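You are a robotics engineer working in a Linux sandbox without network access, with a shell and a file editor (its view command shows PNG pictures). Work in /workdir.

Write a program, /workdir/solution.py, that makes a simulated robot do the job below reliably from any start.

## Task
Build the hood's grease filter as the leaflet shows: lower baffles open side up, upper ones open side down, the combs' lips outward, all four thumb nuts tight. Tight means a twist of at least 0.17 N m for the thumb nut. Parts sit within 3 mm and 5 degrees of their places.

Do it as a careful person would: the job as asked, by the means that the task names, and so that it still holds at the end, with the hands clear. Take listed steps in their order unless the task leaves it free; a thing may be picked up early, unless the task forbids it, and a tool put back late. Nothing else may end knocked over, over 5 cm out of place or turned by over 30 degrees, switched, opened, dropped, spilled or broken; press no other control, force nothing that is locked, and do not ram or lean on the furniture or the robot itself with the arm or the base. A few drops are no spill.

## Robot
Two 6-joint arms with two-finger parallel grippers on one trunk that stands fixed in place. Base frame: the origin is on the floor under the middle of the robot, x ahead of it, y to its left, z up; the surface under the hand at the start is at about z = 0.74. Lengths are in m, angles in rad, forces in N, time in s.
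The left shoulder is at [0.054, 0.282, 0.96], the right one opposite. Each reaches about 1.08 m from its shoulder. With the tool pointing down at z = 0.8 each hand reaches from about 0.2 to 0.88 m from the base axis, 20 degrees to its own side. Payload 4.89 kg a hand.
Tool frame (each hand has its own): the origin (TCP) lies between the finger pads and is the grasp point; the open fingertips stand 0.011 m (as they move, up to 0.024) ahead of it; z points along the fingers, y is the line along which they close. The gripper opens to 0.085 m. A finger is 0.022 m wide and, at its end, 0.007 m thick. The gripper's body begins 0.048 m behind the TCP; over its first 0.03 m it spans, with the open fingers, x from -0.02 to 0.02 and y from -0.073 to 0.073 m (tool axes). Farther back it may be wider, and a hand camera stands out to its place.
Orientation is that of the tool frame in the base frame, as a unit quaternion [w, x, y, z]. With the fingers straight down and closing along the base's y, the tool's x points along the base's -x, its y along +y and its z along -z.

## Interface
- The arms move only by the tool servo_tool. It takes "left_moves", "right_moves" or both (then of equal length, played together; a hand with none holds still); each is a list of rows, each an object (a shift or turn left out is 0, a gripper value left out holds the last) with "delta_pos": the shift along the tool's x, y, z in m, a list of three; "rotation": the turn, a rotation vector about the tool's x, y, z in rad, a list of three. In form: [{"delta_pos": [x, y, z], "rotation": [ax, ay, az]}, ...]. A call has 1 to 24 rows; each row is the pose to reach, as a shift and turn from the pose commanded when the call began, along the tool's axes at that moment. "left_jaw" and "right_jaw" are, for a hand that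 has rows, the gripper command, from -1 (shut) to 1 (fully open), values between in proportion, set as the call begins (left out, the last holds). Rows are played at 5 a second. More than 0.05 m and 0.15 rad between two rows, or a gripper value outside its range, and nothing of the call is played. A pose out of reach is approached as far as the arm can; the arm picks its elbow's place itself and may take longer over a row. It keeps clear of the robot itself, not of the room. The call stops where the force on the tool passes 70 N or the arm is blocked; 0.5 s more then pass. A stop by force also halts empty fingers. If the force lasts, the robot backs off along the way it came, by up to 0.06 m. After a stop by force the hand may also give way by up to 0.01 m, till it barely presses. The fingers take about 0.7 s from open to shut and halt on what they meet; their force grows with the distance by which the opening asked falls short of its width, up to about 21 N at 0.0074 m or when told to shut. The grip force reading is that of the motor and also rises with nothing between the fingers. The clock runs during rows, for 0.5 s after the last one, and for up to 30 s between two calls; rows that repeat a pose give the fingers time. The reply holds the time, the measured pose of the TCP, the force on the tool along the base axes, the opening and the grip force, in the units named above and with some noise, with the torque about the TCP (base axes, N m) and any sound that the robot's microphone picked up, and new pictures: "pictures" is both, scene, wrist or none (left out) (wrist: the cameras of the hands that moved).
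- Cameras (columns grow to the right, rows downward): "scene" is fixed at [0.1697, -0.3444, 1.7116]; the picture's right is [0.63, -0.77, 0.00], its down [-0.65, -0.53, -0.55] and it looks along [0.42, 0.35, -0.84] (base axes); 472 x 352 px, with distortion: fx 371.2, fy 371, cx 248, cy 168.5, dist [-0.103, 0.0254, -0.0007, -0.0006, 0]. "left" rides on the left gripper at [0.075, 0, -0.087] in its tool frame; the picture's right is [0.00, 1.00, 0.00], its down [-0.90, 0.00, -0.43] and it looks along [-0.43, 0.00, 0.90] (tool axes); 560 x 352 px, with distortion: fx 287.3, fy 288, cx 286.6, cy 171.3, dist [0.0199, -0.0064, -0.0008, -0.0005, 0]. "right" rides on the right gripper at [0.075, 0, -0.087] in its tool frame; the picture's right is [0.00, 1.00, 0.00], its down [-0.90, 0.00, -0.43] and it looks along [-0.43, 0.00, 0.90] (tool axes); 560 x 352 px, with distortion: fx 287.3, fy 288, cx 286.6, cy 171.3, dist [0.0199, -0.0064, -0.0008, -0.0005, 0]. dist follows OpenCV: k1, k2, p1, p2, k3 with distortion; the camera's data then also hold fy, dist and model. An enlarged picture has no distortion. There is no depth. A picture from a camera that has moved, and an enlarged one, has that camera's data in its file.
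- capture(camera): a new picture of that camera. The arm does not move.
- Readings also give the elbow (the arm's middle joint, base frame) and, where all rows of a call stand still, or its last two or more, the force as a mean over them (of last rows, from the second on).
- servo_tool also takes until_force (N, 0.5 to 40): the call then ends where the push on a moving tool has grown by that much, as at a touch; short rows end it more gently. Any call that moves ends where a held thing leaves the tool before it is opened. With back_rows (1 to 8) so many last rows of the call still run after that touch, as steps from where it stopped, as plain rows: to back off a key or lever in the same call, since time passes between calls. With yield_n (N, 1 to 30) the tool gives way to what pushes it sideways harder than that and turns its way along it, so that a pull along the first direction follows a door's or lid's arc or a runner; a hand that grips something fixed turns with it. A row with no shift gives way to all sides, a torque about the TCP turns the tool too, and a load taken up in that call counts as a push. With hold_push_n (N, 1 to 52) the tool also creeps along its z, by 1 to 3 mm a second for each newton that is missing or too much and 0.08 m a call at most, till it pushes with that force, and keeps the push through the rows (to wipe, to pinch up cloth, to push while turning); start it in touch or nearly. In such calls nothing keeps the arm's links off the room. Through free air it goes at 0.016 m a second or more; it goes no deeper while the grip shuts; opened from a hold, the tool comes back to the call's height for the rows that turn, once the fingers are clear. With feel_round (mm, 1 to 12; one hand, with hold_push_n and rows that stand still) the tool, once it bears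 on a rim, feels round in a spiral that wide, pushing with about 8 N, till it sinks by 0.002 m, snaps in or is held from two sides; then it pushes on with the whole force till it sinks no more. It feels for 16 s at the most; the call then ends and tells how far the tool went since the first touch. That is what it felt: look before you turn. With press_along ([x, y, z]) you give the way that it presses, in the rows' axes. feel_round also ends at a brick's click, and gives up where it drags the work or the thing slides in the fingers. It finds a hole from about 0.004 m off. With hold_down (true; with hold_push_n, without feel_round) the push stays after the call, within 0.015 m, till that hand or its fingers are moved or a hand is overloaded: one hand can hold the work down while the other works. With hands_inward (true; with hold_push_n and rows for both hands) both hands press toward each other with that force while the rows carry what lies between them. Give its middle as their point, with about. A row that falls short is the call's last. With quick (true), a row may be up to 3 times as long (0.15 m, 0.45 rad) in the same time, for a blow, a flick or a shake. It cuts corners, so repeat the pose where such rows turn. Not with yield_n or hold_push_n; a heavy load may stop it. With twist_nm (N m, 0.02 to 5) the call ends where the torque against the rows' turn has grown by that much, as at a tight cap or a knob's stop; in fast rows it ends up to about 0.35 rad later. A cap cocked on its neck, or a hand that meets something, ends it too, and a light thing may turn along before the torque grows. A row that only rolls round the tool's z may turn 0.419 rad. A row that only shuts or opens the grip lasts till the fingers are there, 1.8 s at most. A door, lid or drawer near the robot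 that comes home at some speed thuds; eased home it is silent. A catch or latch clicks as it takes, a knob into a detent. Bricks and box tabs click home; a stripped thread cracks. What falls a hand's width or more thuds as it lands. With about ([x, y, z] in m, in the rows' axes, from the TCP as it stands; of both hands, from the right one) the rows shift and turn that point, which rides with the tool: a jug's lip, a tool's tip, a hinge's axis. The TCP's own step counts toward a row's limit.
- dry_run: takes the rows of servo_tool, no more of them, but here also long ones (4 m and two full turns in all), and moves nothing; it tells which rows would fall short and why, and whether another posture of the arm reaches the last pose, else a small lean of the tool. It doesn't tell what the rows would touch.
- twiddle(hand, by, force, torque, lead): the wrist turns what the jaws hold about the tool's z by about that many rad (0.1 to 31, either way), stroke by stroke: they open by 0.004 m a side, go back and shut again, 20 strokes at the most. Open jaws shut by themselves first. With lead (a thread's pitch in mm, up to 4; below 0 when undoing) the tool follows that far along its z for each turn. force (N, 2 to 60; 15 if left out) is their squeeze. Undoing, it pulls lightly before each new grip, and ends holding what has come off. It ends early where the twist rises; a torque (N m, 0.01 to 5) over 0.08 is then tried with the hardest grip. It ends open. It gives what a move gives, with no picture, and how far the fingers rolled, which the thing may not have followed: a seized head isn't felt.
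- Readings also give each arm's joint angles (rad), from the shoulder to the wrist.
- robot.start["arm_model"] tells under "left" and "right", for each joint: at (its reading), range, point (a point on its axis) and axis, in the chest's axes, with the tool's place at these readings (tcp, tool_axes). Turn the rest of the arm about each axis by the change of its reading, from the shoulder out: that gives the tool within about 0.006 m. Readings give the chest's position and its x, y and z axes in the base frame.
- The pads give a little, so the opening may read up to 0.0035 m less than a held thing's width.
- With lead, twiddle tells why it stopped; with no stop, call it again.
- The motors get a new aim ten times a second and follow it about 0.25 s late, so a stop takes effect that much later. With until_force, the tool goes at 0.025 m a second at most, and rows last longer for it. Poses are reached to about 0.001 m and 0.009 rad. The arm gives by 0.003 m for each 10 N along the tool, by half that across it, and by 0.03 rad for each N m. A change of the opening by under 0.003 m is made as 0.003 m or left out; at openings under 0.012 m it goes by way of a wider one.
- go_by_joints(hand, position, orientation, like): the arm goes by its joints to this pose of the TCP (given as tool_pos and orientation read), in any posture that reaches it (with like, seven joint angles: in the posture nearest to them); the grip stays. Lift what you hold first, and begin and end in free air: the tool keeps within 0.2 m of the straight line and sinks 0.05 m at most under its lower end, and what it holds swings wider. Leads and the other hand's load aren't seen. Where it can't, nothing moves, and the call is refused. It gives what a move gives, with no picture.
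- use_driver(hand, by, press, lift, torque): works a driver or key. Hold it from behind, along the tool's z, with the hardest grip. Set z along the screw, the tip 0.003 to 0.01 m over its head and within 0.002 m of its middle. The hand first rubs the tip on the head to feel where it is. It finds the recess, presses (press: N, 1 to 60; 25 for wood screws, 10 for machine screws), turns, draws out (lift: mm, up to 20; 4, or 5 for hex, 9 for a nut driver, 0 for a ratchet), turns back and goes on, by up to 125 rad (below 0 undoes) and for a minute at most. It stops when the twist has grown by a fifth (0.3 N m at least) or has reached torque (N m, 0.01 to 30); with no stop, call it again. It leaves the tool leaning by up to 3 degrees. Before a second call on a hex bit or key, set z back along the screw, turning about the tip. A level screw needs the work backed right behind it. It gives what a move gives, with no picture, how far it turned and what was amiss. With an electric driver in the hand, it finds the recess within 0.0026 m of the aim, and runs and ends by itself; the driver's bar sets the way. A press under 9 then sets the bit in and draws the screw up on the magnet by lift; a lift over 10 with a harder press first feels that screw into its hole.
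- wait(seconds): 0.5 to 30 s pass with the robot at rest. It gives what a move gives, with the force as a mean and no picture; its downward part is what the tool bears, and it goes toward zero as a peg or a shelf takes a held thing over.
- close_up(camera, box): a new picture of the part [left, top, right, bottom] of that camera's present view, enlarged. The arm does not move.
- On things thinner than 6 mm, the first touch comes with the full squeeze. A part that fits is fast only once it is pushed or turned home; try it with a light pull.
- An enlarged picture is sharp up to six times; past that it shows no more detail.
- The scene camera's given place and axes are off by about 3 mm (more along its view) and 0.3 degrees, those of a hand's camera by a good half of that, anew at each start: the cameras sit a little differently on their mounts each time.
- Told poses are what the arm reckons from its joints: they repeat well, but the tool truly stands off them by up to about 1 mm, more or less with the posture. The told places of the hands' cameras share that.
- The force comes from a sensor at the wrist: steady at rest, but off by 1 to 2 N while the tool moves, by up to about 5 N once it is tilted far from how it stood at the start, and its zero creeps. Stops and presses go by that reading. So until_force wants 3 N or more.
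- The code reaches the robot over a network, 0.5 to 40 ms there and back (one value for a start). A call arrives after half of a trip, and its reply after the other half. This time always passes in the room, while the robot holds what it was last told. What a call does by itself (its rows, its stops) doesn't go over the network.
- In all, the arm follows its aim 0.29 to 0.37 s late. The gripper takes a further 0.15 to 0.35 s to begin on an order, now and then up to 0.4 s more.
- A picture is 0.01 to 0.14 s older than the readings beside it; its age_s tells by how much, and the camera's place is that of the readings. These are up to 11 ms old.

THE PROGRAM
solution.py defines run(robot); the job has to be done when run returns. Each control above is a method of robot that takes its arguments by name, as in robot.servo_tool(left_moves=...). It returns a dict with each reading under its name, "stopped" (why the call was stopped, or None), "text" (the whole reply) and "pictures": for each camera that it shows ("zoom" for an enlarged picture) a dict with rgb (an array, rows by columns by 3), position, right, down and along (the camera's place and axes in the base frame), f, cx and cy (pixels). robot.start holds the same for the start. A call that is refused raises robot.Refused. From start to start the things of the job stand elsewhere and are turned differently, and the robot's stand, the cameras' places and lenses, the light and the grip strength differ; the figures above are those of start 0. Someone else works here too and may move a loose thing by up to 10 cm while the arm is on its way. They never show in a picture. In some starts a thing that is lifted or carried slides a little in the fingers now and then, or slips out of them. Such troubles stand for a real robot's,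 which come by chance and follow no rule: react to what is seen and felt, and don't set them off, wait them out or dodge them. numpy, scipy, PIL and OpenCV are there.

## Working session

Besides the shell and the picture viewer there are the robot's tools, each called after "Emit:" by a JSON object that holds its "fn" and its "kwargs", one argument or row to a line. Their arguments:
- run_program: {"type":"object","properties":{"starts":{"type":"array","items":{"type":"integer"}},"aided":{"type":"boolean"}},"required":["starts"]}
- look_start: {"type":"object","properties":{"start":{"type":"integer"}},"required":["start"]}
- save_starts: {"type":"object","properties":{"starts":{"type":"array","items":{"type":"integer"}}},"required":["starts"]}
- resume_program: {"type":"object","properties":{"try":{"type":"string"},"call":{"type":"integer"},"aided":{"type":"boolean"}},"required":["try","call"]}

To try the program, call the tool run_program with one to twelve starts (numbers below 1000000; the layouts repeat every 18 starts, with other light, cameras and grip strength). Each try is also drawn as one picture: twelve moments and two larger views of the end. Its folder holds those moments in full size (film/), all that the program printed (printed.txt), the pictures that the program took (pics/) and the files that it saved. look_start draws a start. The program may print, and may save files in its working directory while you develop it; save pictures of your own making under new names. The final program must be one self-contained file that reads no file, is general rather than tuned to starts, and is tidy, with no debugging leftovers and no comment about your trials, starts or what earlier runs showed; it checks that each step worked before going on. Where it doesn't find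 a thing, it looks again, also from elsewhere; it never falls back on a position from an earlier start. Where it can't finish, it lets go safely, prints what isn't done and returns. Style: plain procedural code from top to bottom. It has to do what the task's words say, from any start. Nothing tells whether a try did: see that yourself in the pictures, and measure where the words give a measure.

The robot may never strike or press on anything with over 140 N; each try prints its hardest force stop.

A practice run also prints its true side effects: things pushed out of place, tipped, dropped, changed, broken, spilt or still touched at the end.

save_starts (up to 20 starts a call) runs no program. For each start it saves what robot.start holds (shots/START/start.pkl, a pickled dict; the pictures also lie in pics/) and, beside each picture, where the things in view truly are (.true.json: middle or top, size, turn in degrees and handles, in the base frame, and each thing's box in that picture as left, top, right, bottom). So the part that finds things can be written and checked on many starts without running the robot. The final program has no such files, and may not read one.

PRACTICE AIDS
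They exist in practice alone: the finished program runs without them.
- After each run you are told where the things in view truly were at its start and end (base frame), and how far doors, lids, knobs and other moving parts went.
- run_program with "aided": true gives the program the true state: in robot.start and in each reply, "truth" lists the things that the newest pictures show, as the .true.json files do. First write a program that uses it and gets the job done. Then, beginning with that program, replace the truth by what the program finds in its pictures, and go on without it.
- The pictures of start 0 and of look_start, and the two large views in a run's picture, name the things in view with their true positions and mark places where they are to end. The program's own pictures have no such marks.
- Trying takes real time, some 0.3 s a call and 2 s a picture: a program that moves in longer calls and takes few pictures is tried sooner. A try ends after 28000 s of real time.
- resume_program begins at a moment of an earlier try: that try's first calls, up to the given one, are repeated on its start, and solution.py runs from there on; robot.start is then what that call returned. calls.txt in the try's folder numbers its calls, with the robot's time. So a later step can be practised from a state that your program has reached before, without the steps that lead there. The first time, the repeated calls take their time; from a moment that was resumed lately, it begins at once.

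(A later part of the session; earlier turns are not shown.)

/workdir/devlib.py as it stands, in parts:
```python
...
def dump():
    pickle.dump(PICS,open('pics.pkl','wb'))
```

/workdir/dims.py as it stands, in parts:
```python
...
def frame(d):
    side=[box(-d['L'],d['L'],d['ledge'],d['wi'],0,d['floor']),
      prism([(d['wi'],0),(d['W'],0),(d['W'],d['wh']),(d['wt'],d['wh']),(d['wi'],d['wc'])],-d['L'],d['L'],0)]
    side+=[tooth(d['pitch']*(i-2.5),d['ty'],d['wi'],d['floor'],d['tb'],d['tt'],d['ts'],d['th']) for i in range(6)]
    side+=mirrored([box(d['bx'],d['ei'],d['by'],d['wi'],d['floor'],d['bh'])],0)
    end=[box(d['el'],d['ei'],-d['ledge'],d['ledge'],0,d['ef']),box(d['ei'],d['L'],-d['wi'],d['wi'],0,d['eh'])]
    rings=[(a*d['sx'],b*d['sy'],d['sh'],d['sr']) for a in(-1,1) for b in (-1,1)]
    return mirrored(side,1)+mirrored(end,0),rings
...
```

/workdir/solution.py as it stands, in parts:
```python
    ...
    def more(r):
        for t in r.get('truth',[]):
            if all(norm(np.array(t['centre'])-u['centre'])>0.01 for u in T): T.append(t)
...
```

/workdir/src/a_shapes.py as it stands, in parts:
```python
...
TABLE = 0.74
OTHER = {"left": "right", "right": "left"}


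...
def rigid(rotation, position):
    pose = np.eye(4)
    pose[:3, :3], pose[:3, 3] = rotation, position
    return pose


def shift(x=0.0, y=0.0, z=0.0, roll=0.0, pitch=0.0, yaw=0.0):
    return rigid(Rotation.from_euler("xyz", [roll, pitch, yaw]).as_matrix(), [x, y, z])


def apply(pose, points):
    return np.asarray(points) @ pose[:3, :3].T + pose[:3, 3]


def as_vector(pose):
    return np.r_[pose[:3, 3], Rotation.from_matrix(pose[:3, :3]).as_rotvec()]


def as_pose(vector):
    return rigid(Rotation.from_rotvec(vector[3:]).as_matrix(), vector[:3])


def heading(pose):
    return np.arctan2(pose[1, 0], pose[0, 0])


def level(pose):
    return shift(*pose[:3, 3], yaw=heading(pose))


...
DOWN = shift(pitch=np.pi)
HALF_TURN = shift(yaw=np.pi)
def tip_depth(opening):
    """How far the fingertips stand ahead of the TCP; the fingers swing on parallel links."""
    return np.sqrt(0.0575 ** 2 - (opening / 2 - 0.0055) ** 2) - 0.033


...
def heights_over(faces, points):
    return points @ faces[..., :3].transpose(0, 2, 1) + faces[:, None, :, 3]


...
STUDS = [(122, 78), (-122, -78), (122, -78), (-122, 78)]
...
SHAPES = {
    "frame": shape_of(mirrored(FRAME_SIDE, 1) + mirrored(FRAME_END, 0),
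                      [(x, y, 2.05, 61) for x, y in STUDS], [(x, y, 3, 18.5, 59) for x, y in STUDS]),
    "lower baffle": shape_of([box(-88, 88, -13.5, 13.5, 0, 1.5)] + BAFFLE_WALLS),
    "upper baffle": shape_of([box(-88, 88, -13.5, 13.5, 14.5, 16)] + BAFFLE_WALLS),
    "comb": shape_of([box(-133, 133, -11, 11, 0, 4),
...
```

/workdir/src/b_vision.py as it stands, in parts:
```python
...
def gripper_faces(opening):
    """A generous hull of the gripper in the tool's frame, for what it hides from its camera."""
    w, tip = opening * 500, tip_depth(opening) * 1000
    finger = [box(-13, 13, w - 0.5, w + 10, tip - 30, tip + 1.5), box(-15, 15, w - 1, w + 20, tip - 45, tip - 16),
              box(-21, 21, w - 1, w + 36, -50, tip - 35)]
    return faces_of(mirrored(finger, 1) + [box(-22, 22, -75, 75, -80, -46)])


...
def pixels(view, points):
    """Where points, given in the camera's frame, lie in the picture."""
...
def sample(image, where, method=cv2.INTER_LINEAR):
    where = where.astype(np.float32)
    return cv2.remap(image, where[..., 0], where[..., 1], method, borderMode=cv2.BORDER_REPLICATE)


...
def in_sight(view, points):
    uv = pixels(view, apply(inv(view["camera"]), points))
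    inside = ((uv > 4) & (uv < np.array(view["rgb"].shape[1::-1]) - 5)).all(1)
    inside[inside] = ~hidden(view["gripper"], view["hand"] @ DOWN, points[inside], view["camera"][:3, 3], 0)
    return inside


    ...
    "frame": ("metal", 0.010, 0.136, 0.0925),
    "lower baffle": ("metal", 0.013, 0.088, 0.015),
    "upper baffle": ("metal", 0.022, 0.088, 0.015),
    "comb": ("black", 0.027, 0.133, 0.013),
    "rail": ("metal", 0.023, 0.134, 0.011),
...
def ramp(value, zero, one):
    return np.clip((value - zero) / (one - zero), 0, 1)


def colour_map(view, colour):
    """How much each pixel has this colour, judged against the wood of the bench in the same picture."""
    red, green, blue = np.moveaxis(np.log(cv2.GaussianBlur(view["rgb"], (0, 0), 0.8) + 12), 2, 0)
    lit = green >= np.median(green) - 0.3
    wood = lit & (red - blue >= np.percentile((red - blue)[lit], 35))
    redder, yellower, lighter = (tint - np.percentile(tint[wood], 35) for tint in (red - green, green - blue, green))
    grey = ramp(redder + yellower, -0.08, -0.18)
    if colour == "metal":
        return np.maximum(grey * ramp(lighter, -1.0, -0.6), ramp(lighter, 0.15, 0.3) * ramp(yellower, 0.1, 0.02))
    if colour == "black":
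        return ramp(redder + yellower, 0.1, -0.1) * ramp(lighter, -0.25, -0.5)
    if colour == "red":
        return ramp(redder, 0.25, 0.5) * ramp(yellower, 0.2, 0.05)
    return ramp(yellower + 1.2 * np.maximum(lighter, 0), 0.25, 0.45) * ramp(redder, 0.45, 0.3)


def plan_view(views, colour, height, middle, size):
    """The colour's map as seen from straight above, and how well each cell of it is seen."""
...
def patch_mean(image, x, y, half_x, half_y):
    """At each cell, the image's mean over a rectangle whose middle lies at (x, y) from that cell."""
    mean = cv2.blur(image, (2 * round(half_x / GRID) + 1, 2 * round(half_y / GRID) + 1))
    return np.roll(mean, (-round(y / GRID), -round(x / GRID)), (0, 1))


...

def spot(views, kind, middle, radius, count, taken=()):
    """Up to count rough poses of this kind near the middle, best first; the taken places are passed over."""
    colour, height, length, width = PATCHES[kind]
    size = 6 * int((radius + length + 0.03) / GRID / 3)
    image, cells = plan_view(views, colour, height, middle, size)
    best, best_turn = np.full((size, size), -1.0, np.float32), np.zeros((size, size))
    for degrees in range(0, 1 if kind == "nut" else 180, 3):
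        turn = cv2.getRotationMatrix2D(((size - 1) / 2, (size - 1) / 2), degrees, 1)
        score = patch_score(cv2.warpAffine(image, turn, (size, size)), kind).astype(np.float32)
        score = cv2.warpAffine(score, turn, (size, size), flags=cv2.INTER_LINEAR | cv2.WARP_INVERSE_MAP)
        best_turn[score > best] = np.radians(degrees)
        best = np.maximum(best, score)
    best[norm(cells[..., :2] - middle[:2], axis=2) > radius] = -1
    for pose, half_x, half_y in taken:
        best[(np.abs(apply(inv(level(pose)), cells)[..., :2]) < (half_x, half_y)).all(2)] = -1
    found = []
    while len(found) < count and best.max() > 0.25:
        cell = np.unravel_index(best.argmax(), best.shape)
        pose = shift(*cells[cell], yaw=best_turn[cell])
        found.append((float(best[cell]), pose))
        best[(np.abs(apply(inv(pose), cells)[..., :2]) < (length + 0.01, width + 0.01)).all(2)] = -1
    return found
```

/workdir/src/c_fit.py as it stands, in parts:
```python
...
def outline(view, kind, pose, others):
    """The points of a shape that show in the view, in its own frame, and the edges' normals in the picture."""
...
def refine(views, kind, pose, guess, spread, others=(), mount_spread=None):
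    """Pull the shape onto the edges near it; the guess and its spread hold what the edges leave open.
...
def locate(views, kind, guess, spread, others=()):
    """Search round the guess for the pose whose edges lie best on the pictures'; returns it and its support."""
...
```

View /workdir/pics/m.png

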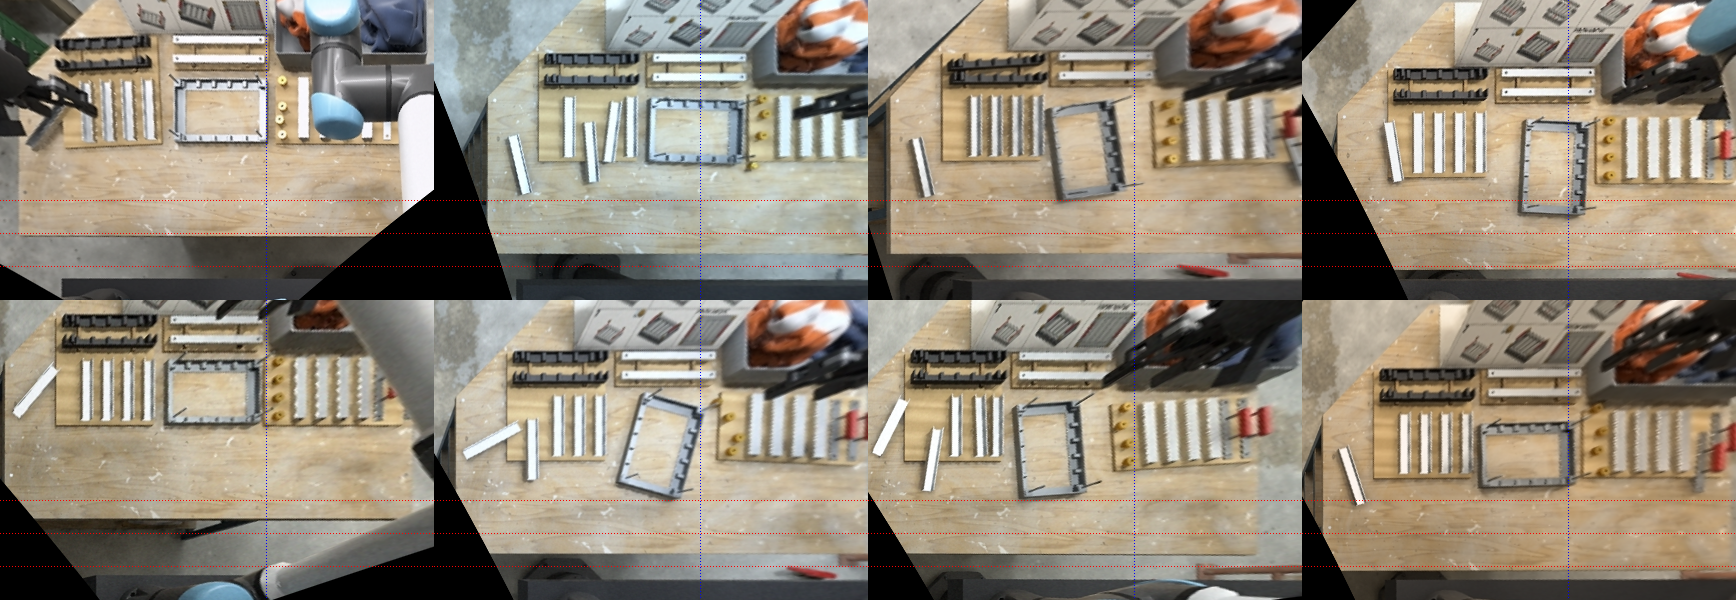

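```bash
cd /workdir && python3 - <<'E'
s=open('/workdir/src/b_vision.py').read()
s=s.replace("grey * ramp(lighter, -1.0, -0.6)","grey * ramp(lighter, -0.8, -0.45)")
s=s.replace('''    "lower baffle": ("metal", 0.013, 0.088, 0.015),
    "upper baffle": ("metal", 0.022, 0.088, 0.015),
''','''    "lower baffle": ("metal", 0.016, 0.088, 0.015),
    "upper baffle": ("metal", 0.020, 0.088, 0.015),
''')
s=s.replace('''    for pose, half_x, half_y in taken:
        best[(np.abs(apply(inv(level(pose)), cells)[..., :2]) < (half_x, half_y)).all(2)] = -1
''','''    for other, pose in taken:
        best[covers(other, pose, cells, 0.005)] = -1
''')
s=s.replace('''        best[(np.abs(apply(inv(pose), cells)[..., :2]) < (length + 0.01, width + 0.01)).all(2)] = -1
''','''        best[covers(kind, pose, cells, 0.01)] = -1
''')
s=s.replace('''def spot(views''','''def covers(kind, pose, points, margin):
    """Which points lie over or under the thing, or within the margin of it."""
    half = np.abs(SHAPES[kind]["points"][:, :2]).max(0)
    return (np.abs(apply(inv(level(pose)), points)[..., :2]) < half + margin).all(-1)


def spot(views''')
open('/workdir/src/b_vision.py','w').write(s)
s=open('/workdir/src/a_shapes.py').read()
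s=s.replace('''OTHER = {"left": "right", "right": "left"}
''','''HANDS = ("left", "right")


class Trouble(Exception):
    """A step did not work; the text says what was seen or felt."""
''')
open('/workdir/src/a_shapes.py','w').write(s)
E
cat >> src/c_fit.py <<'E'


# How far a guess may be off: along x, y and z, then about them.
LYING = (0.004, 0.004, 0.005, 0.04, 0.04, 0.03)
SLID = (0.004, 0.004, 0.0002, 0.0005, 0.0005, 0.015)
GRIPPED = (0.004, 0.0005, 0.002, 0.008, 0.04, 0.004)
SEATED = (0.001, 0.001, 0.001, 0.01, 0.01, 0.01)
NUT_MIDDLE = shift(z=0.0105)


def plain_top(view, pose):
    """Whether the baffle here shows a smooth back rather than the inside of its walls."""
    x, y = np.meshgrid(np.linspace(-0.08, 0.08, 40), np.linspace(-0.0115, 0.0115, 13))
    points = np.dstack([x, y, np.full_like(x, 0.016)])
    tone = sample(view["tone"], pixels(view, apply(inv(view["camera"]) @ pose, points)))
    return np.median(norm(np.diff(tone, axis=0), axis=2), axis=1).max() < 9


def best_of(view, kind, guesses, spread=LYING, others=()):
    return max((locate([view], kind, guess, spread, others) for guess in guesses), key=lambda fit: fit[1])


def examine(view, kind, guess):
    """Fit a loose part in each way that it may lie. Returns its kind, pose and support."""
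    guesses = [guess]
    if kind == "comb":
        guesses.append(guess @ HALF_TURN)
    elif kind == "nut":
        middle = shift(*(guess @ NUT_MIDDLE)[:3, 3])
        leans = [(0, 0), (np.pi, 0)] + [(tilt, turn * np.pi / 4) for tilt in (0.76, np.pi / 2) for turn in range(8)]
        guesses = [middle @ shift(pitch=tilt, yaw=yaw) @ inv(NUT_MIDDLE) for tilt, yaw in leans]
        return kind, *best_of(view, kind, guesses, (0.003, 0.003, 0.003, 0.1, 0.1, 0.001))
    elif "baffle" in kind:
        guesses += [level(guess) @ shift(0, 0.008 * roll, 0.003, roll=roll) for roll in (-0.4, 0.4)]
        pose, support = best_of(view, "upper baffle", guesses)
        if plain_top(view, pose):
            return "upper baffle", pose, support
        kind = "lower baffle"
    return kind, *best_of(view, kind, guesses)
E
cat > src/d_move.py <<'E'


# ---------------------------------------------------------------- moving

WIDE = 0.085
TRAVEL = TABLE + 0.145
REACH = 0.89
WRIST_TURN = 2.2


def noted(job, reply):
    job["now"].update(reply)
    return reply


def hand_pose(job, hand):
    w, x, y, z = job["now"][hand + "_orientation"]
    return rigid(Rotation.from_quat([x, y, z, w]).as_matrix(), job["now"][hand + "_tool_pos"]) @ DOWN


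def opening(job, hand):
    return job["now"][hand + "_grip_width"]


def raised(pose, by):
    return shift(z=by) @ pose


def stretch(job, hand, pose):
    """How far the pose lies from the arm's upright axis."""
    return norm(pose[:2, 3] - job["bases"][hand])


def drawn_in(job, hand, pose, limit):
    """The pose, moved toward the arm's base as far as it lies beyond the limit."""
    distance = stretch(job, hand, pose)
    return shift(*(job["bases"][hand] - pose[:2, 3]) * max(0, 1 - limit / distance)) @ pose


def play(job, hand, poses, gap=None, **options):
    """One call through these poses of the hand; returns why it stopped, if it did."""
    back = inv(hand_pose(job, hand) @ DOWN)
    steps = [as_vector(back @ pose @ DOWN).tolist() for pose in poses]
    options[hand + "_moves"] = [{"delta_pos": step[:3], "rotation": step[3:]} for step in steps]
    if gap is not None:
        options[hand + "_jaw"] = float(np.clip(2 * gap / WIDE - 1, -1, 1))
    return noted(job, job["robot"].servo_tool(**options))["stopped"]


def line(start, end, step):
    """Poses from start to end. The wrist never turns through the backward heading, where its joint ends."""
    lean = inv(level(start)) @ start
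    lean_change = as_vector(inv(lean) @ inv(level(end)) @ end)
    way, turn = end[:3, 3] - start[:3, 3], heading(end) - heading(start)
    count = max(1, int(np.ceil(max(norm(way) / step, (abs(turn) + norm(lean_change)) / 0.14))))
    return [shift(*(start[:3, 3] + part * way), yaw=heading(start) + part * turn) @ lean @ as_pose(part * lean_change)
            for part in np.arange(1, count + 1) / count]


def glide(job, hand, goals, step, gap=None, **options):
    """Move through the goals on straight lines and come to rest; returns why it stopped, if it did."""
    poses = [hand_pose(job, hand)]
    for goal in goals:
        poses += line(poses[-1], goal, step)
    for first in range(1, len(poses), 23):
        rows = poses[first:first + 23]
        stopped = play(job, hand, rows + rows[-1:], gap, **options)
        if stopped:
            return stopped
    return None


def move(job, hand, *goals, step=0.04, gap=None):
    stopped = glide(job, hand, goals, step, gap)
    if stopped:
        raise Trouble(f"the {hand} arm {stopped}")


def lower(job, hand, goal, force=5, step=0.003):
    """Go to the goal or to a touch before it; returns how far above the goal the hand ended."""
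    glide(job, hand, [goal], step, until_force=force)
    return hand_pose(job, hand)[2, 3] - goal[2, 3]


def set_jaw(job, hand, gap):
    play(job, hand, [hand_pose(job, hand)] * 4, gap)


def settle_at(job, hand, goal):
    """Work off the arm's small stopping error."""
    for _ in range(4):
        error = as_vector(inv(hand_pose(job, hand)) @ goal)
        if norm(error[:2]) < 0.0003 and abs(error[2]) < 0.0007 and norm(error[3:]) < 0.003:
            break
        move(job, hand, goal)


def route(job, hand, goal):
    """Straight up to a height that clears the filter, across, and straight down to the goal."""
    start = hand_pose(job, hand)
    return [raised(start, max(0, TRAVEL - start[2, 3])), raised(goal, max(0, TRAVEL - goal[2, 3])), goal]


def park(job, hand):
    home = shift(0.42, 0.52 if hand == "left" else -0.52, TABLE + 0.34)
    if norm(hand_pose(job, hand) - home) > 0.03:
        move(job, hand, *route(job, hand, home))


def travel(job, hand, goal, gap=None):
    park(job, HANDS[hand == "left"])
    move(job, hand, *route(job, hand, goal), gap=gap)


def take_view(job, hand, area=None):
    robot = job["robot"]
    reply = robot.close_up(camera=hand, box=area) if area else robot.capture(camera=hand)
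    picture = reply["pictures"]["zoom" if area else hand]
    return view_of(picture, job["mount"][hand], hand_pose(job, hand), opening(job, hand))


def view_from(job, hand, point, height, yaw=0.0, lean=0.0, area=None):
    """A picture from this height over the point, which then shows a little above the picture's middle."""
    camera = shift(*point, yaw=yaw) @ shift(-height * np.tan(0.24 - lean), 0, height, pitch=lean)
    travel(job, hand, drawn_in(job, hand, camera @ shift(0.075, 0, -0.087), REACH - 0.03), WIDE)
    return take_view(job, hand, area)
E
cat > src/e_find.py <<'E'


# ---------------------------------------------------------------- finding the things

# The leaflet's steps in their order, with each part's place in the frame.
PLACES = {
    "lower baffle": [shift(x, 0, 0.0025, yaw=np.pi / 2) for x in (-0.092, -0.046, 0, 0.046, 0.092)],
    "comb": [turn @ shift(0, 0.078, 0.0185) for turn in (np.eye(4), HALF_TURN)],
    "upper baffle": [shift(x, 0, 0.0225, yaw=np.pi / 2) for x in (-0.069, -0.023, 0.023, 0.069)],
    "rail": [shift(0, y, 0.0385) for y in (-0.078, 0.078)],
    "handle": [shift(x, 0, 0.0465, yaw=np.pi / 2) for x in (-0.122, 0.122)],
    "nut": [shift(x / 1000, y / 1000, 0.0503) for x, y in STUDS],
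}
BENCH_MIDDLE, BENCH_RADIUS = np.array([0.62, 0.13]), 0.75


def built(job):
    return [(kind, job["frame"] @ PLACES[kind][number]) for kind, number in job["placed"]]


def known(job):
    return [("frame", job["frame"])] + built(job) + job["loose"]


def free_places(job, kind):
    return [number for number in range(len(PLACES[kind])) if (kind, number) not in job["placed"]]


def nearer_hand(job, pose):
    return min(HANDS, key=lambda hand: stretch(job, hand, pose))


def survey(job):
    """Each hand's pictures of its half of the bench."""
    rows = (0.44, 0.62, 0.80)
    return {hand: [view_from(job, hand, (x, y, TABLE), 0.42, lean=0.2)
                   for y, xs in ((outer, rows), (inner, rows[::-1])) for x in xs]
            for hand, outer, inner in (("right", -0.38, -0.08), ("left", 0.58, 0.22))}


def best_view(views, kind, pose):
    points = apply(pose, SHAPES[kind]["points"][::7])
    rays = [view["camera"][:3, 3] - pose[:3, 3] for view in views]
    return views[np.argmax([in_sight(view, points).mean() * ray[2] / norm(ray) for view, ray in zip(views, rays)])]


def find_frame(views):
    fits = []
    for _, pose in spot(views, "frame", BENCH_MIDDLE, BENCH_RADIUS, 3):
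        pose[2, 3] = TABLE
        fits.append(locate([best_view(views, "frame", pose)], "frame", pose, (0.005, 0.005, 0.002, 0.004, 0.004, 0.03)))
    pose, support = max(fits, key=lambda fit: fit[1], default=(None, 0))
    return pose if support > 0.45 else None


def calibrate(job, hand, views):
    """Find how the hand's camera truly sits, from pictures of the frame taken from several sides."""
    point = drawn_in(job, hand, job["frame"], 0.78)[:3, 3]
    close = [view_from(job, hand, point, 0.26, yaw, lean) for yaw, lean in ((-1.5, 0), (0, -0.3), (0, 0.5), (1.5, 0))]
    guess = level(locate(close, "frame", job["frame"], SLID)[0])
    guess[2, 3] = TABLE
    pose, support, mount = refine(views + close, "frame", guess, guess, SLID, (), [0.002] * 3 + [0.004] * 3)
    if support > 0.45:
        job["frame"], job["mount"][hand] = pose, job["mount"][hand] @ mount
        for view in views:
            view["camera"] = view["camera"] @ mount
    return support > 0.45


def missing(job, kind):
    return len(free_places(job, kind)) - sum(other == kind for other, _ in job["loose"])


def take_stock(job, views, middle=BENCH_MIDDLE, radius=BENCH_RADIUS):
    """Add to the list of loose parts those that are missing from it and show in these views."""
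    for kinds in (["comb"], ["handle"], ["rail"], ["lower baffle", "upper baffle"], ["nut"]):
        count = sum(missing(job, kind) for kind in kinds)
        fits = []
        for score, pose in spot(views, kinds[0], middle, radius, count + 3, known(job)) if count else []:
            pose[2, 3] = TABLE + (0.014 if kinds[0] in ("comb", "rail") else 0.006)
            kind, pose, support = examine(best_view(views, kinds[0], pose), kinds[0], pose)
            fits.append((score + 2 * support, kind, pose))
        for merit, kind, pose in sorted(fits, key=lambda fit: -fit[0]):
            if merit > 1.5 and missing(job, kind):
                job["loose"].append((kind, pose))


def bare_places(views):
    """Places on the bare bench between the arms that have room for any part, the handiest first."""
    middle = np.array([0.42, 0.03])
    maps = [plan_view(views, colour, 0, middle, 360) for colour in ("metal", "black", "red", "brass")]
    clutter = patch_mean(cv2.erode(np.max([image for image, _ in maps], 0), np.ones((5, 5))), 0, 0, 0.07, 0.17)
    cells = maps[0][1][90:270:10, 90:270:10].reshape(-1, 3)
    cost = clutter[90:270:10, 90:270:10].ravel() + 0.1 * norm(cells[:, :2] - middle, axis=1)
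    return cells[np.argsort(cost)[:60]]


def start_looking(job):
    views = survey(job)
    job["frame"] = find_frame(views["left"] + views["right"])
    if job["frame"] is None:
        raise Trouble("the frame was not found")
    for hand in HANDS:
        if not calibrate(job, hand, views[hand]):
            raise Trouble(f"the {hand} camera's pictures of the frame did not agree")
    take_stock(job, views["left"] + views["right"])
    job["bare"] = bare_places(views["left"] + views["right"])


def search_near(job, pose):
    hand = nearer_hand(job, pose)
    views = [view_from(job, hand, (pose[0, 3] + ahead, pose[1, 3], TABLE), 0.36, lean=0.2) for ahead in (-0.07, 0.07)]
    take_stock(job, views, pose[:2, 3], 0.16)


def search_bench(job):
    views = survey(job)
    job["loose"] = []
    take_stock(job, views["left"] + views["right"])


def look_closely(job, hand, kind, pose):
    """A fresh fit of a loose part from close by, or None if it is not there any more."""
    across = np.arctan(np.tan(heading(pose) + np.pi / 2))
    if kind == "nut":
        view = view_from(job, hand, pose[:3, 3], 0.21, lean=-0.1, area=[200, 60, 370, 167])
    else:
        view = view_from(job, hand, pose[:3, 3], 0.23 if kind in ("comb", "rail") else 0.21, across)
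    seen, pose, support = examine(view, kind, pose)
    return pose if seen == kind and support > 0.55 else None
E
cat > src/f_job.py <<'E'


# ---------------------------------------------------------------- handling the parts

# For each kind: its width between the fingers, where they take it (along, across), and how far down their tips go.
# A baffle is taken off its middle so that its end shows in the hand's camera.
GRIPS = {
    "lower baffle": (0.030, 0.016, 0, 0.005),
    "upper baffle": (0.030, 0.016, 0, 0.004),
    "comb": (0.0256, 0, 0.0018, 0.002),
    "rail": (0.022, 0, 0, 0.001),
    "handle": (0.014, 0, 0, 0.022),
    "nut": (0.0246, 0, 0, 0.0075),
}
STUD_TIP = 0.061


def grip_on(kind, turn):
    """The hand's pose in the frame of a part that it holds."""
    width, along, across, tips = GRIPS[kind]
    return shift(0, across, tips + tip_depth(width), yaw=turn) @ shift(-along)


def room_for(job, pose, gap):
    """How far the gripper at this pose stays from the things that are known."""
    points = np.vstack([apply(inv(pose @ DOWN) @ other, SHAPES[kind]["points"]) for kind, other in known(job)])
    return heights_over(gripper_faces(gap), points).max(2).min()


def can_reach(job, hand, pose, limit=REACH):
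    return stretch(job, hand, pose) < limit and abs(heading(pose)) < WRIST_TURN


def grasps(job, kind, pose):
    """Poses of a hand that takes the part, the best first."""
    if kind == "nut":
        options = [shift(*pose[:3, 3], yaw=yaw) @ grip_on(kind, 0) for yaw in np.linspace(-1.5, 1.5, 11)]
        return sorted(options, key=lambda g: 0.002 * abs(heading(g)) - min(room_for(job, g, 0.035), 0.012))
    if abs(pose[2, 1]) < 0.1:
        pose = pose @ shift(roll=-np.arcsin(pose[2, 1]))
    return sorted((pose @ grip_on(kind, turn) for turn in (0, np.pi)), key=lambda g: abs(heading(g)))


def targets(job, hand, kind, held):
    """The free places that this hand can bring its part to, in order, each with the part's pose in the frame."""
    found = []
    for number in free_places(job, kind):
        turns = [0] if kind == "comb" else np.arange(4) * np.pi / 2 if kind == "nut" else [0, np.pi]
        seats = [PLACES[kind][number] @ shift(yaw=turn) for turn in turns]
        seat = min(seats, key=lambda seat: abs(heading(job["frame"] @ seat @ inv(held))))
        if can_reach(job, hand, job["frame"] @ seat @ inv(held)):
            found.append((number, seat))
    return found


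def plan_grasp(job, kind, pose):
    """The hand and grasp for a part: one that gets it to a free place if there is any, else one that lifts it."""
    options = [(hand, grasp) for grasp in grasps(job, kind, pose) for hand in HANDS
               if can_reach(job, hand, grasp, REACH + 0.025)]
    if not options:
        raise Trouble(f"a {kind} lies out of reach")
    return min(options, key=lambda option: (not targets(job, option[0], kind, inv(option[1]) @ pose),
                                            option[0] != nearer_hand(job, pose)))


def see_held(job, hand, view):
    """Measure how the part sits in the fingers now."""
    kind, held = job["held"][hand]
    pose, support = locate([view], kind, view["hand"] @ held, GRIPPED)
    if support < 0.45:
        raise Trouble(f"the {kind} does not show in the fingers as it should")
    job["held"][hand] = kind, inv(view["hand"]) @ pose
    return pose


def pick(job, hand, kind, pose, grasp):
    width = GRIPS[kind][0]
    travel(job, hand, grasp @ shift(z=0.035), width + 0.011)
    if lower(job, hand, grasp, 4, 0.005) > 0.003:
        raise Trouble(f"the fingers met something above the {kind}")
    set_jaw(job, hand, 0)
    if not -0.005 < opening(job, hand) - width < 0.002:
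        raise Trouble(f"the fingers shut to {opening(job, hand):.4f} m, which is no {kind}")
    held = inv(grasp) @ pose
    job["held"][hand] = kind, shift(z=grasp[2, 3] - hand_pose(job, hand)[2, 3]) @ held
    move(job, hand, raised(grasp, 0.04), step=0.015)
    see_held(job, hand, take_view(job, hand))


def let_go(job, hand):
    """Open just enough to clear the part and rise."""
    kind, _ = job["held"].pop(hand)
    set_jaw(job, hand, GRIPS[kind][0] + 0.008)
    move(job, hand, raised(hand_pose(job, hand), 0.05), step=0.02)


def put_aside(job, hand):
    """Set the held part down on the bare bench, where both hands reach it."""
    kind, held = job["held"][hand]
    points = np.vstack([apply(pose, SHAPES[other]["points"]) for other, pose in known(job)])
    point = max(job["bare"], key=lambda point: min((np.abs(points - point)[:, :2] - (0.06, 0.16)).max(1).min(), 0))
    poses = [shift(*point, yaw=yaw) for yaw in (-np.pi / 2, np.pi / 2)]
    pose = min(poses, key=lambda pose: heading(pose @ inv(held)) * (1 if hand == "left" else -1))
    travel(job, hand, raised(pose, 0.03) @ inv(held))
    lower(job, hand, raised(pose, -0.002) @ inv(held), 4)
    let_go(job, hand)
    job["loose"].insert(0, (kind, pose))


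def see_frame(job, view, others):
    pose, support = locate([view], "frame", job["frame"], SLID, others)
    if support < 0.45:
        raise Trouble("the frame is not where it was")
    job["frame"] = shift(pose[0, 3], pose[1, 3], TABLE, yaw=heading(pose))


def line_up(job, hand, seat):
    """Hold the part over its place, judging part and frame in the same picture until both agree."""
    kind = job["held"][hand][0]
    for look in range(6):
        height = STUD_TIP + (0.016 if look else 0.04) - seat[2, 3]
        goal = raised(job["frame"] @ seat, height) @ inv(job["held"][hand][1])
        if look:
            move(job, hand, goal, step=0.02)
        else:
            travel(job, hand, goal)
        view = take_view(job, hand)
        pose = see_held(job, hand, view)
        see_frame(job, view, built(job) + [(kind, pose)])
        error = as_vector(inv(raised(job["frame"] @ seat, height)) @ pose)
        if look and norm(error[:2]) < 0.0012 and norm(error[3:5]) < 0.03 and (abs(error[5]) < 0.01 or kind == "nut"):
            return job["frame"] @ seat @ inv(job["held"][hand][1])
    raise Trouble(f"the {kind} would not stay lined up")


def seat_part(job, hand, seat):
    kind = job["held"][hand][0]
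    entry = 0.018 if "baffle" in kind else STUD_TIP + 0.005 - seat[2, 3]
    goal = line_up(job, hand, seat)
    settle_at(job, hand, raised(goal, entry))
    short = lower(job, hand, raised(goal, -0.0005))
    if short > 0.003:
        move(job, hand, raised(goal, entry + 0.02), step=0.01)
        raise Trouble(f"the {kind} stopped {short:.3f} m above its place")
    let_go(job, hand)


def check_seat(job, hand, kind, number):
    place = job["frame"] @ PLACES[kind][number]
    view = view_from(job, hand, place[:3, 3], 0.23, np.arctan(np.tan(heading(place) + np.pi / 2)))
    see_frame(job, view, built(job) + [(kind, place)])
    place = job["frame"] @ PLACES[kind][number]
    pose, support = locate([view], kind, place, SEATED, built(job))
    error = as_vector(inv(place) @ pose)
    if support < 0.45 or norm(error[:3]) > 0.003 or norm(error[3:]) > 0.07:
        raise Trouble(f"the {kind} does not show in its place")


def add_part(job, kind):
    """Fetch one loose part of this kind and put it into the filter, or a step nearer to it."""
    if missing(job, kind) == len(free_places(job, kind)):
        search_bench(job)
    index = next((i for i, (other, _) in enumerate(job["loose"]) if other == kind), None)
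    if index is None:
        raise Trouble(f"no loose {kind} was found")
    _, pose = job["loose"].pop(index)
    job["last"] = pose
    pose = look_closely(job, plan_grasp(job, kind, pose)[0], kind, pose)
    if pose is None:
        raise Trouble(f"the {kind} is not where it was")
    hand, grasp = plan_grasp(job, kind, pose)
    pick(job, hand, kind, pose, grasp)
    places = targets(job, hand, kind, job["held"][hand][1])
    if not places:
        put_aside(job, hand)
        return
    number, seat = places[0]
    seat_part(job, hand, seat)
    check_seat(job, hand, kind, number)
    job["placed"].append((kind, number))


def new_job(robot):
    bases = {hand: np.array(robot.start["chest position"][:2]) + robot.start["arm_model"][hand]["point"][0][:2]
             for hand in HANDS}
    return {"robot": robot, "now": dict(robot.start), "bases": bases, "mount": {hand: np.eye(4) for hand in HANDS},
            "frame": None, "loose": [], "placed": [], "held": {}}


def run(robot):
    job = new_job(robot)
    start_looking(job)
    for kind in list(PLACES)[:5]:
        while free_places(job, kind):
            add_part(job, kind)
E
cat > dev.py <<'E'


# ================= development hooks
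import pickle as _pk, time as _tm
np.set_printoptions(precision=1,suppress=True,linewidth=170)
_L={'views':[],'n':0,'job':None}
def _s(p):
    v=np.r_[p[:3,3]*1000,np.degrees(Rotation.from_matrix(p[:3,:3]).as_euler('xyz'))]; return '['+' '.join('%.1f'%x for x in v)+']'
def _wrap(name,after=None,before=None):
    f=globals()[name]
    def g(*a,**k):
        if before: before(*a,**k)
        r=f(*a,**k)
        if after: after(r,*a,**k)
        return r
    globals()[name]=g
def _noted(r,job,reply):
    _L['n']+=1
    if reply.get('stopped'): print('   #%d t%.0f STOP'%(_L['n'],reply['t']),reply['stopped'][:150])
    for l in reply.get('text','').split('\n'):
        if any(w in l.lower() for w in('sound','heard','thud','click','crack')): print('   #%d SOUND'%_L['n'],l[:150])
_wrap('noted',_noted)
_vo=view_of
def view_of(picture,mount,hp,op):
    v=_vo(picture,mount,hp,op); _L['n']+=1; v['id']=_L['n']
    job=_L['job']
    if job:
        pic={k:x for k,x in picture.items() if k!='rgb'}
        _L['views'].append(dict(id=v['id'],pic=pic,jpg=cv2.imencode('.png',picture['rgb'])[1],mount=mount,hand=hp,op=op,state={k:_pk.loads(_pk.dumps(x)) for k,x in job.items() if k not in('robot','now')}))
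    return v
def _nj(r,robot): _L['job']=r
_wrap('new_job',_nj)
_last={}
def _loc(r,views,kind,*a,**k): _last[kind]=r
_wrap('locate',_loc)
_wrap('calibrate',lambda r,job,hand,v:print('cal',hand,r,'mount',_s(job['mount'][hand]),'frame',_s(job['frame'])))
def _ex(r,v,kind,g): print('  #%d examine'%v['id'],kind,'->',r[0],_s(r[1]),'%.2f'%r[2])
_wrap('examine',_ex)
_wrap('take_stock',lambda r,job,*a:print('stock',{k:sum(o==k for o,_ in job['loose']) for k in PLACES}))
_wrap('add_part',before=lambda job,kind:print('== #%d t%.0f'%(_L['n'],job['now']['t']),kind,len(job['placed'])))
_wrap('pick',lambda r,job,hand,*a:print('  picked',hand,'w %.1f'%(1000*opening(job,hand)),'f',job['now'][hand+'_finger_force'],'F',job['now'][hand+'_contact_force']))
def _try(name,rep):
    f=globals()[name]
    def g(*a,**k):
        try: return f(*a,**k)
        finally: rep(*a,**k)
    globals()[name]=g
def _sh(job,hand,view,*a):
    k=job['held'][hand][0]; print('  #%d held'%view['id'],_s(inv(view['hand'])@_last[k][0]),'%.2f'%_last[k][1])
_try('see_held',_sh)
_try('see_frame',lambda job,view,*a:print('  #%d frame'%view['id'],_s(_last['frame'][0]),'%.2f'%_last['frame'][1]))
_try('check_seat',lambda job,hand,kind,n:print('  seat',kind,n,_s(inv(job['frame']@PLACES[kind][n])@_last[kind][0]),'%.2f'%_last[kind][1]))
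_wrap('lower',lambda r,job,hand,*a,**k:print('  #%d lower short %.1f'%(_L['n'],r*1000),'F',job['now'][hand+'_contact_force']))
_wrap('put_aside',lambda r,job,hand,*a:print('  aside',_s(job['loose'][0][1])))
_run=run
def run(robot):
    t0=_tm.time()
    try: _run(robot)
    except Exception as e:
        import traceback; print(traceback.format_exc()[-900:])
    finally:
        job=_L['job']
        _pk.dump(_L['views'],open('views.pkl','wb'))
        _pk.dump({k:x for k,x in job.items() if k not in('robot','now')},open('job.pkl','wb'))
        print('END calls',_L['n'],'placed',len(job['placed']),'t %.0f'%job['now']['t'],'real %.0f'%(_tm.time()-t0))
E
cat > mk.sh <<'E'
#!/bin/sh
cd /workdir; cat src/*.py $@ > solution.py; python3 -c "import ast;ast.parse(open('solution.py').read())" && wc -l solution.py
E
chmod +x mk.sh; ./mk.sh dev.py
```

```text
991 solution.py
```

Emit:
{"fn": "run_program", "kwargs": {
  "starts": [0]
}}

```text
start 0: the program ran to its end; ended at 154 s after 69 calls; force stops 0; side effects: gf low2 is still touched; picture: runs/010_start0/film.png
truly, at the start (base frame, m): grease filter frame middle [0.66, 0.13, 0.771], turned -90.0 degrees; baffle middle [0.616, 0.637, 0.753], turned -131.0 degrees; baffle middle [0.654, 0.517, 0.756], turned -87.0 degrees; baffle middle [0.657, 0.457, 0.756], turned -87.0 degrees; baffle middle [0.66, 0.397, 0.756], turned -87.0 degrees; baffle middle [0.663, 0.338, 0.756], turned -87.0 degrees; baffle middle [0.665, -0.117, 0.756], turned 90.0 degrees; baffle middle [0.665, -0.179, 0.756], turned 90.0 degrees; baffle middle [0.665, -0.241, 0.756], turned 90.0 degrees; baffle middle [0.665, -0.303, 0.756], turned 90.0 degrees; spacer comb middle [0.79, 0.464, 0.766], turned 93.0 degrees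; clamp rail middle [0.807, 0.131, 0.76], turned -90.0 degrees; filter handle middle [0.665, -0.362, 0.767], turned 0.0 degrees; spacer comb middle [0.851, 0.467, 0.766], turned -87.0 degrees; clamp rail middle [0.863, 0.131, 0.76], turned -90.0 degrees; filter handle middle [0.665, -0.416, 0.767], turned 0.0 degrees
truly, at the end (base frame, m): grease filter frame middle [0.66, 0.13, 0.771], turned -90.0 degrees; baffle middle [0.616, 0.637, 0.753], turned -131.0 degrees; baffle middle [0.654, 0.517, 0.756], turned -87.0 degrees; baffle middle [0.657, 0.456, 0.756], turned -87.0 degrees; baffle middle [0.66, 0.397, 0.756], turned -87.0 degrees; baffle middle [0.659, 0.038, 0.751], turned -90.0 degrees; baffle middle [0.665, -0.117, 0.756], turned 90.0 degrees; baffle middle [0.665, -0.179, 0.756], turned 90.0 degrees; baffle middle [0.665, -0.241, 0.756], turned 90.0 degrees; baffle middle [0.665, -0.303, 0.756], turned 90.0 degrees; spacer comb middle [0.79, 0.464, 0.766], turned 93.0 degrees; clamp rail middle [0.807, 0.131, 0.76], turned -90.0 degrees; filter handle middle [0.665, -0.362, 0.767], turned 0.0 degrees; spacer comb middle [0.851, 0.467, 0.766], turned -87.0 degrees; clamp rail middle [0.863, 0.131, 0.76], turned -90.0 degrees; filter handle middle [0.665, -0.416, 0.767], turned 0.0 degrees
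 -> lower baffle [663.5 337.1 746.8 0.6 0.4 3.0] 0.78
  #5 examine lower baffle -> upper baffle [665.1 -298.2 746.4 15.5 -0.8 -0.2] 0.91
  #18 examine lower baffle -> lower baffle [654.1 516.9 746.1 0.0 -0.6 2.7] 0.66
  #11 examine lower baffle -> upper baffle [664.9 -241.0 746.3 -0.4 -0.5 0.1] 0.95
  #18 examine lower baffle -> lower baffle [657.4 453.5 747.8 -17.2 -0.1 2.9] 0.77
  #24 examine lower baffle -> lower baffle [660.3 403.4 749.8 24.5 1.2 3.5] 0.75
  #7 examine lower baffle -> lower baffle [1051.5 -337.7 751.1 1.6 -5.6 94.8] 0.45
  #11 examine nut -> nut [630.7 -45.2 747.0 3.5 -2.5 -0.1] 0.87
  #11 examine nut -> nut [671.3 -53.6 747.1 2.6 -7.1 -0.2] 0.86
  #11 examine nut -> nut [748.8 -53.8 746.8 1.8 -12.2 -0.2] 0.83
  #11 examine nut -> nut [584.7 -53.4 745.4 2.9 1.7 0.0] 0.90
  #7 examine nut -> nut [728.8 -388.1 756.5 0.1 89.1 89.9] 0.52
  #7 examine nut -> nut [691.0 -353.0 756.4 1.4 87.5 88.6] 0.52
  #7 examine nut -> nut [990.1 -9.5 752.7 16.1 39.8 89.3] 0.55
stock {'lower baffle': 5, 'comb': 2, 'upper baffle': 4, 'rail': 2, 'handle': 2, 'nut': 4}
== #43 t74 lower baffle 0
  #46 examine lower baffle -> lower baffle [662.3 337.2 747.2 0.2 -0.6 3.0] 0.76
  #48 lower short 0.2 F [-0.2, -0.5, 0.3]
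  #51 held [17.3 -0.3 -31.6 0.3 0.5 -0.1] 0.82
  picked left w 30.0 f 20.8 F [-0.2, -0.2, -0.7]
  #53 held [17.2 -0.3 -31.5 0.1 0.5 -0.1] 0.82
  #53 frame [660.0 129.3 740.1 0.0 -0.0 90.0] 0.76
  #55 held [16.8 -0.5 -31.5 -0.0 0.4 -0.1] 0.83
  #55 frame [659.9 129.3 739.7 0.0 0.0 90.1] 0.76
  #60 lower short -0.3 F [-0.3, 0.3, -0.2]
  #64 frame [660.1 129.5 739.8 -0.0 -0.0 90.1] 0.69
  seat lower baffle 0 [0.3 -0.1 -1.2 0.1 -0.1 0.1] 0.65
== #64 t142 lower baffle 1
  #66 examine lower baffle -> lower baffle [657.6 453.5 750.1 -19.1 0.8 2.6] 0.65
  #68 lower short -0.0 F [0.0, 0.2, -0.2]
Traceback (most recent call last):
  File "solution.py", line 984, in run
    try: _run(robot)
         ~~~~^^^^^^^
  File "solution.py", line 926, in run
    add_part(job, kind)
    ~~~~~~~~^^^^^^^^^^^
  File "solution.py", line 939, in g
    r=f(*a,**k)
  File "solution.py", line 903, in add_part
    pick(job, hand, kind, pose, grasp)
    ~~~~^^^^^^^^^^^^^^^^^^^^^^^^^^^^^^
  File "solution.py", line 939, in g
    r=f(*a,**k)
  File "solution.py", line 814, in pick
    raise Trouble(f"the fingers shut to {opening(job, hand):.4f} m, which is no {kind}")
<run_path>.Trouble: the fingers shut to 0.0320 m, which is no lower baffle

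END calls 69 placed 1 t 154 real 123
```

```bash
cd /workdir && wc -l src/*.py && cat > lib.py <<'E'
import pickle,sys,json,time,glob,os
exec(''.join(open(f).read() for f in sorted(glob.glob('/workdir/src/*.py'))))
np.set_printoptions(precision=2,suppress=True,linewidth=170)
def load(run):
    out={}
    for d in pickle.load(open(f'/workdir/runs/{run}/views.pkl','rb')): out[d['id']]=d
    return out
def V(d):
    v=view_of(dict(d['pic'],rgb=cv2.imdecode(d['jpg'],1)),d['mount'],d['hand'],d['op']); v['state']=d['state']; v['id']=d['id']; return v
def S(p):
    v=np.r_[p[:3,3]*1000,np.degrees(Rotation.from_matrix(p[:3,:3]).as_euler('xyz'))]; return '['+' '.join('%.1f'%x for x in v)+']'
def P(x,y,z,r=0,p=0,w=0): return shift(x/1000,y/1000,z/1000,*np.radians([r,p,w]))
def overlay(v,items=(),k=1,others=()):
    im=cv2.resize((255*(v['rgb']/255.)**0.8).astype('uint8'),None,fx=k,fy=k,interpolation=cv2.INTER_CUBIC)
    for kind,pose in items:
        Q,N=outline(v,kind,pose,others)[:2]
        for u in pixels(v,apply(inv(v['camera'])@pose,Q)): cv2.circle(im,tuple(np.round(((u+0.5)*k-0.5)*8).astype(int)),4 if k==1 else 7,(255,0,0),-1,cv2.LINE_AA,3)
    return im
def sheet(ims,cols,fn='/workdir/pics/m.png'):
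    h=max(i.shape[0] for i in ims); w=max(i.shape[1] for i in ims)
    ims=[np.pad(i,((0,h-i.shape[0]),(0,w-i.shape[1]),(0,0))) for i in ims]; ims+=[ims[0]*0]*(-len(ims)%cols)
    cv2.imwrite(fn,np.vstack([np.hstack(ims[i:i+cols]) for i in range(0,len(ims),cols)])[...,::-1])
E
python3 - <<'E'
from lib import *
D=load('010_start0'); v=V(D[66])
k='lower baffle'
a=locate([v],k,P(657,456.3,747.5,0,0,3),LYING); b=locate([v],k,P(657.6,453.5,750.1,-19.1,0.8,2.6),LYING)
print(S(a[0]),a[1],S(b[0]),b[1])
c=lambda im:im[220:520,450:1250]
sheet([c(overlay(v,[],3)),c(overlay(v,[(k,a[0])],3)),c(overlay(v,[(k,b[0])],3)),overlay(V(D[55]),[]) ],2)
E
```

```text
  154 src/a_shapes.py
  158 src/b_vision.py
  163 src/c_fit.py
  126 src/d_move.py
  130 src/e_find.py
  195 src/f_job.py
  926 total
[656.6 457.2 747.3 0.3 -0.3 3.0] 0.7238557965084934 [657.9 453.6 750.0 -18.8 1.3 2.5] 0.6447034076273166
```

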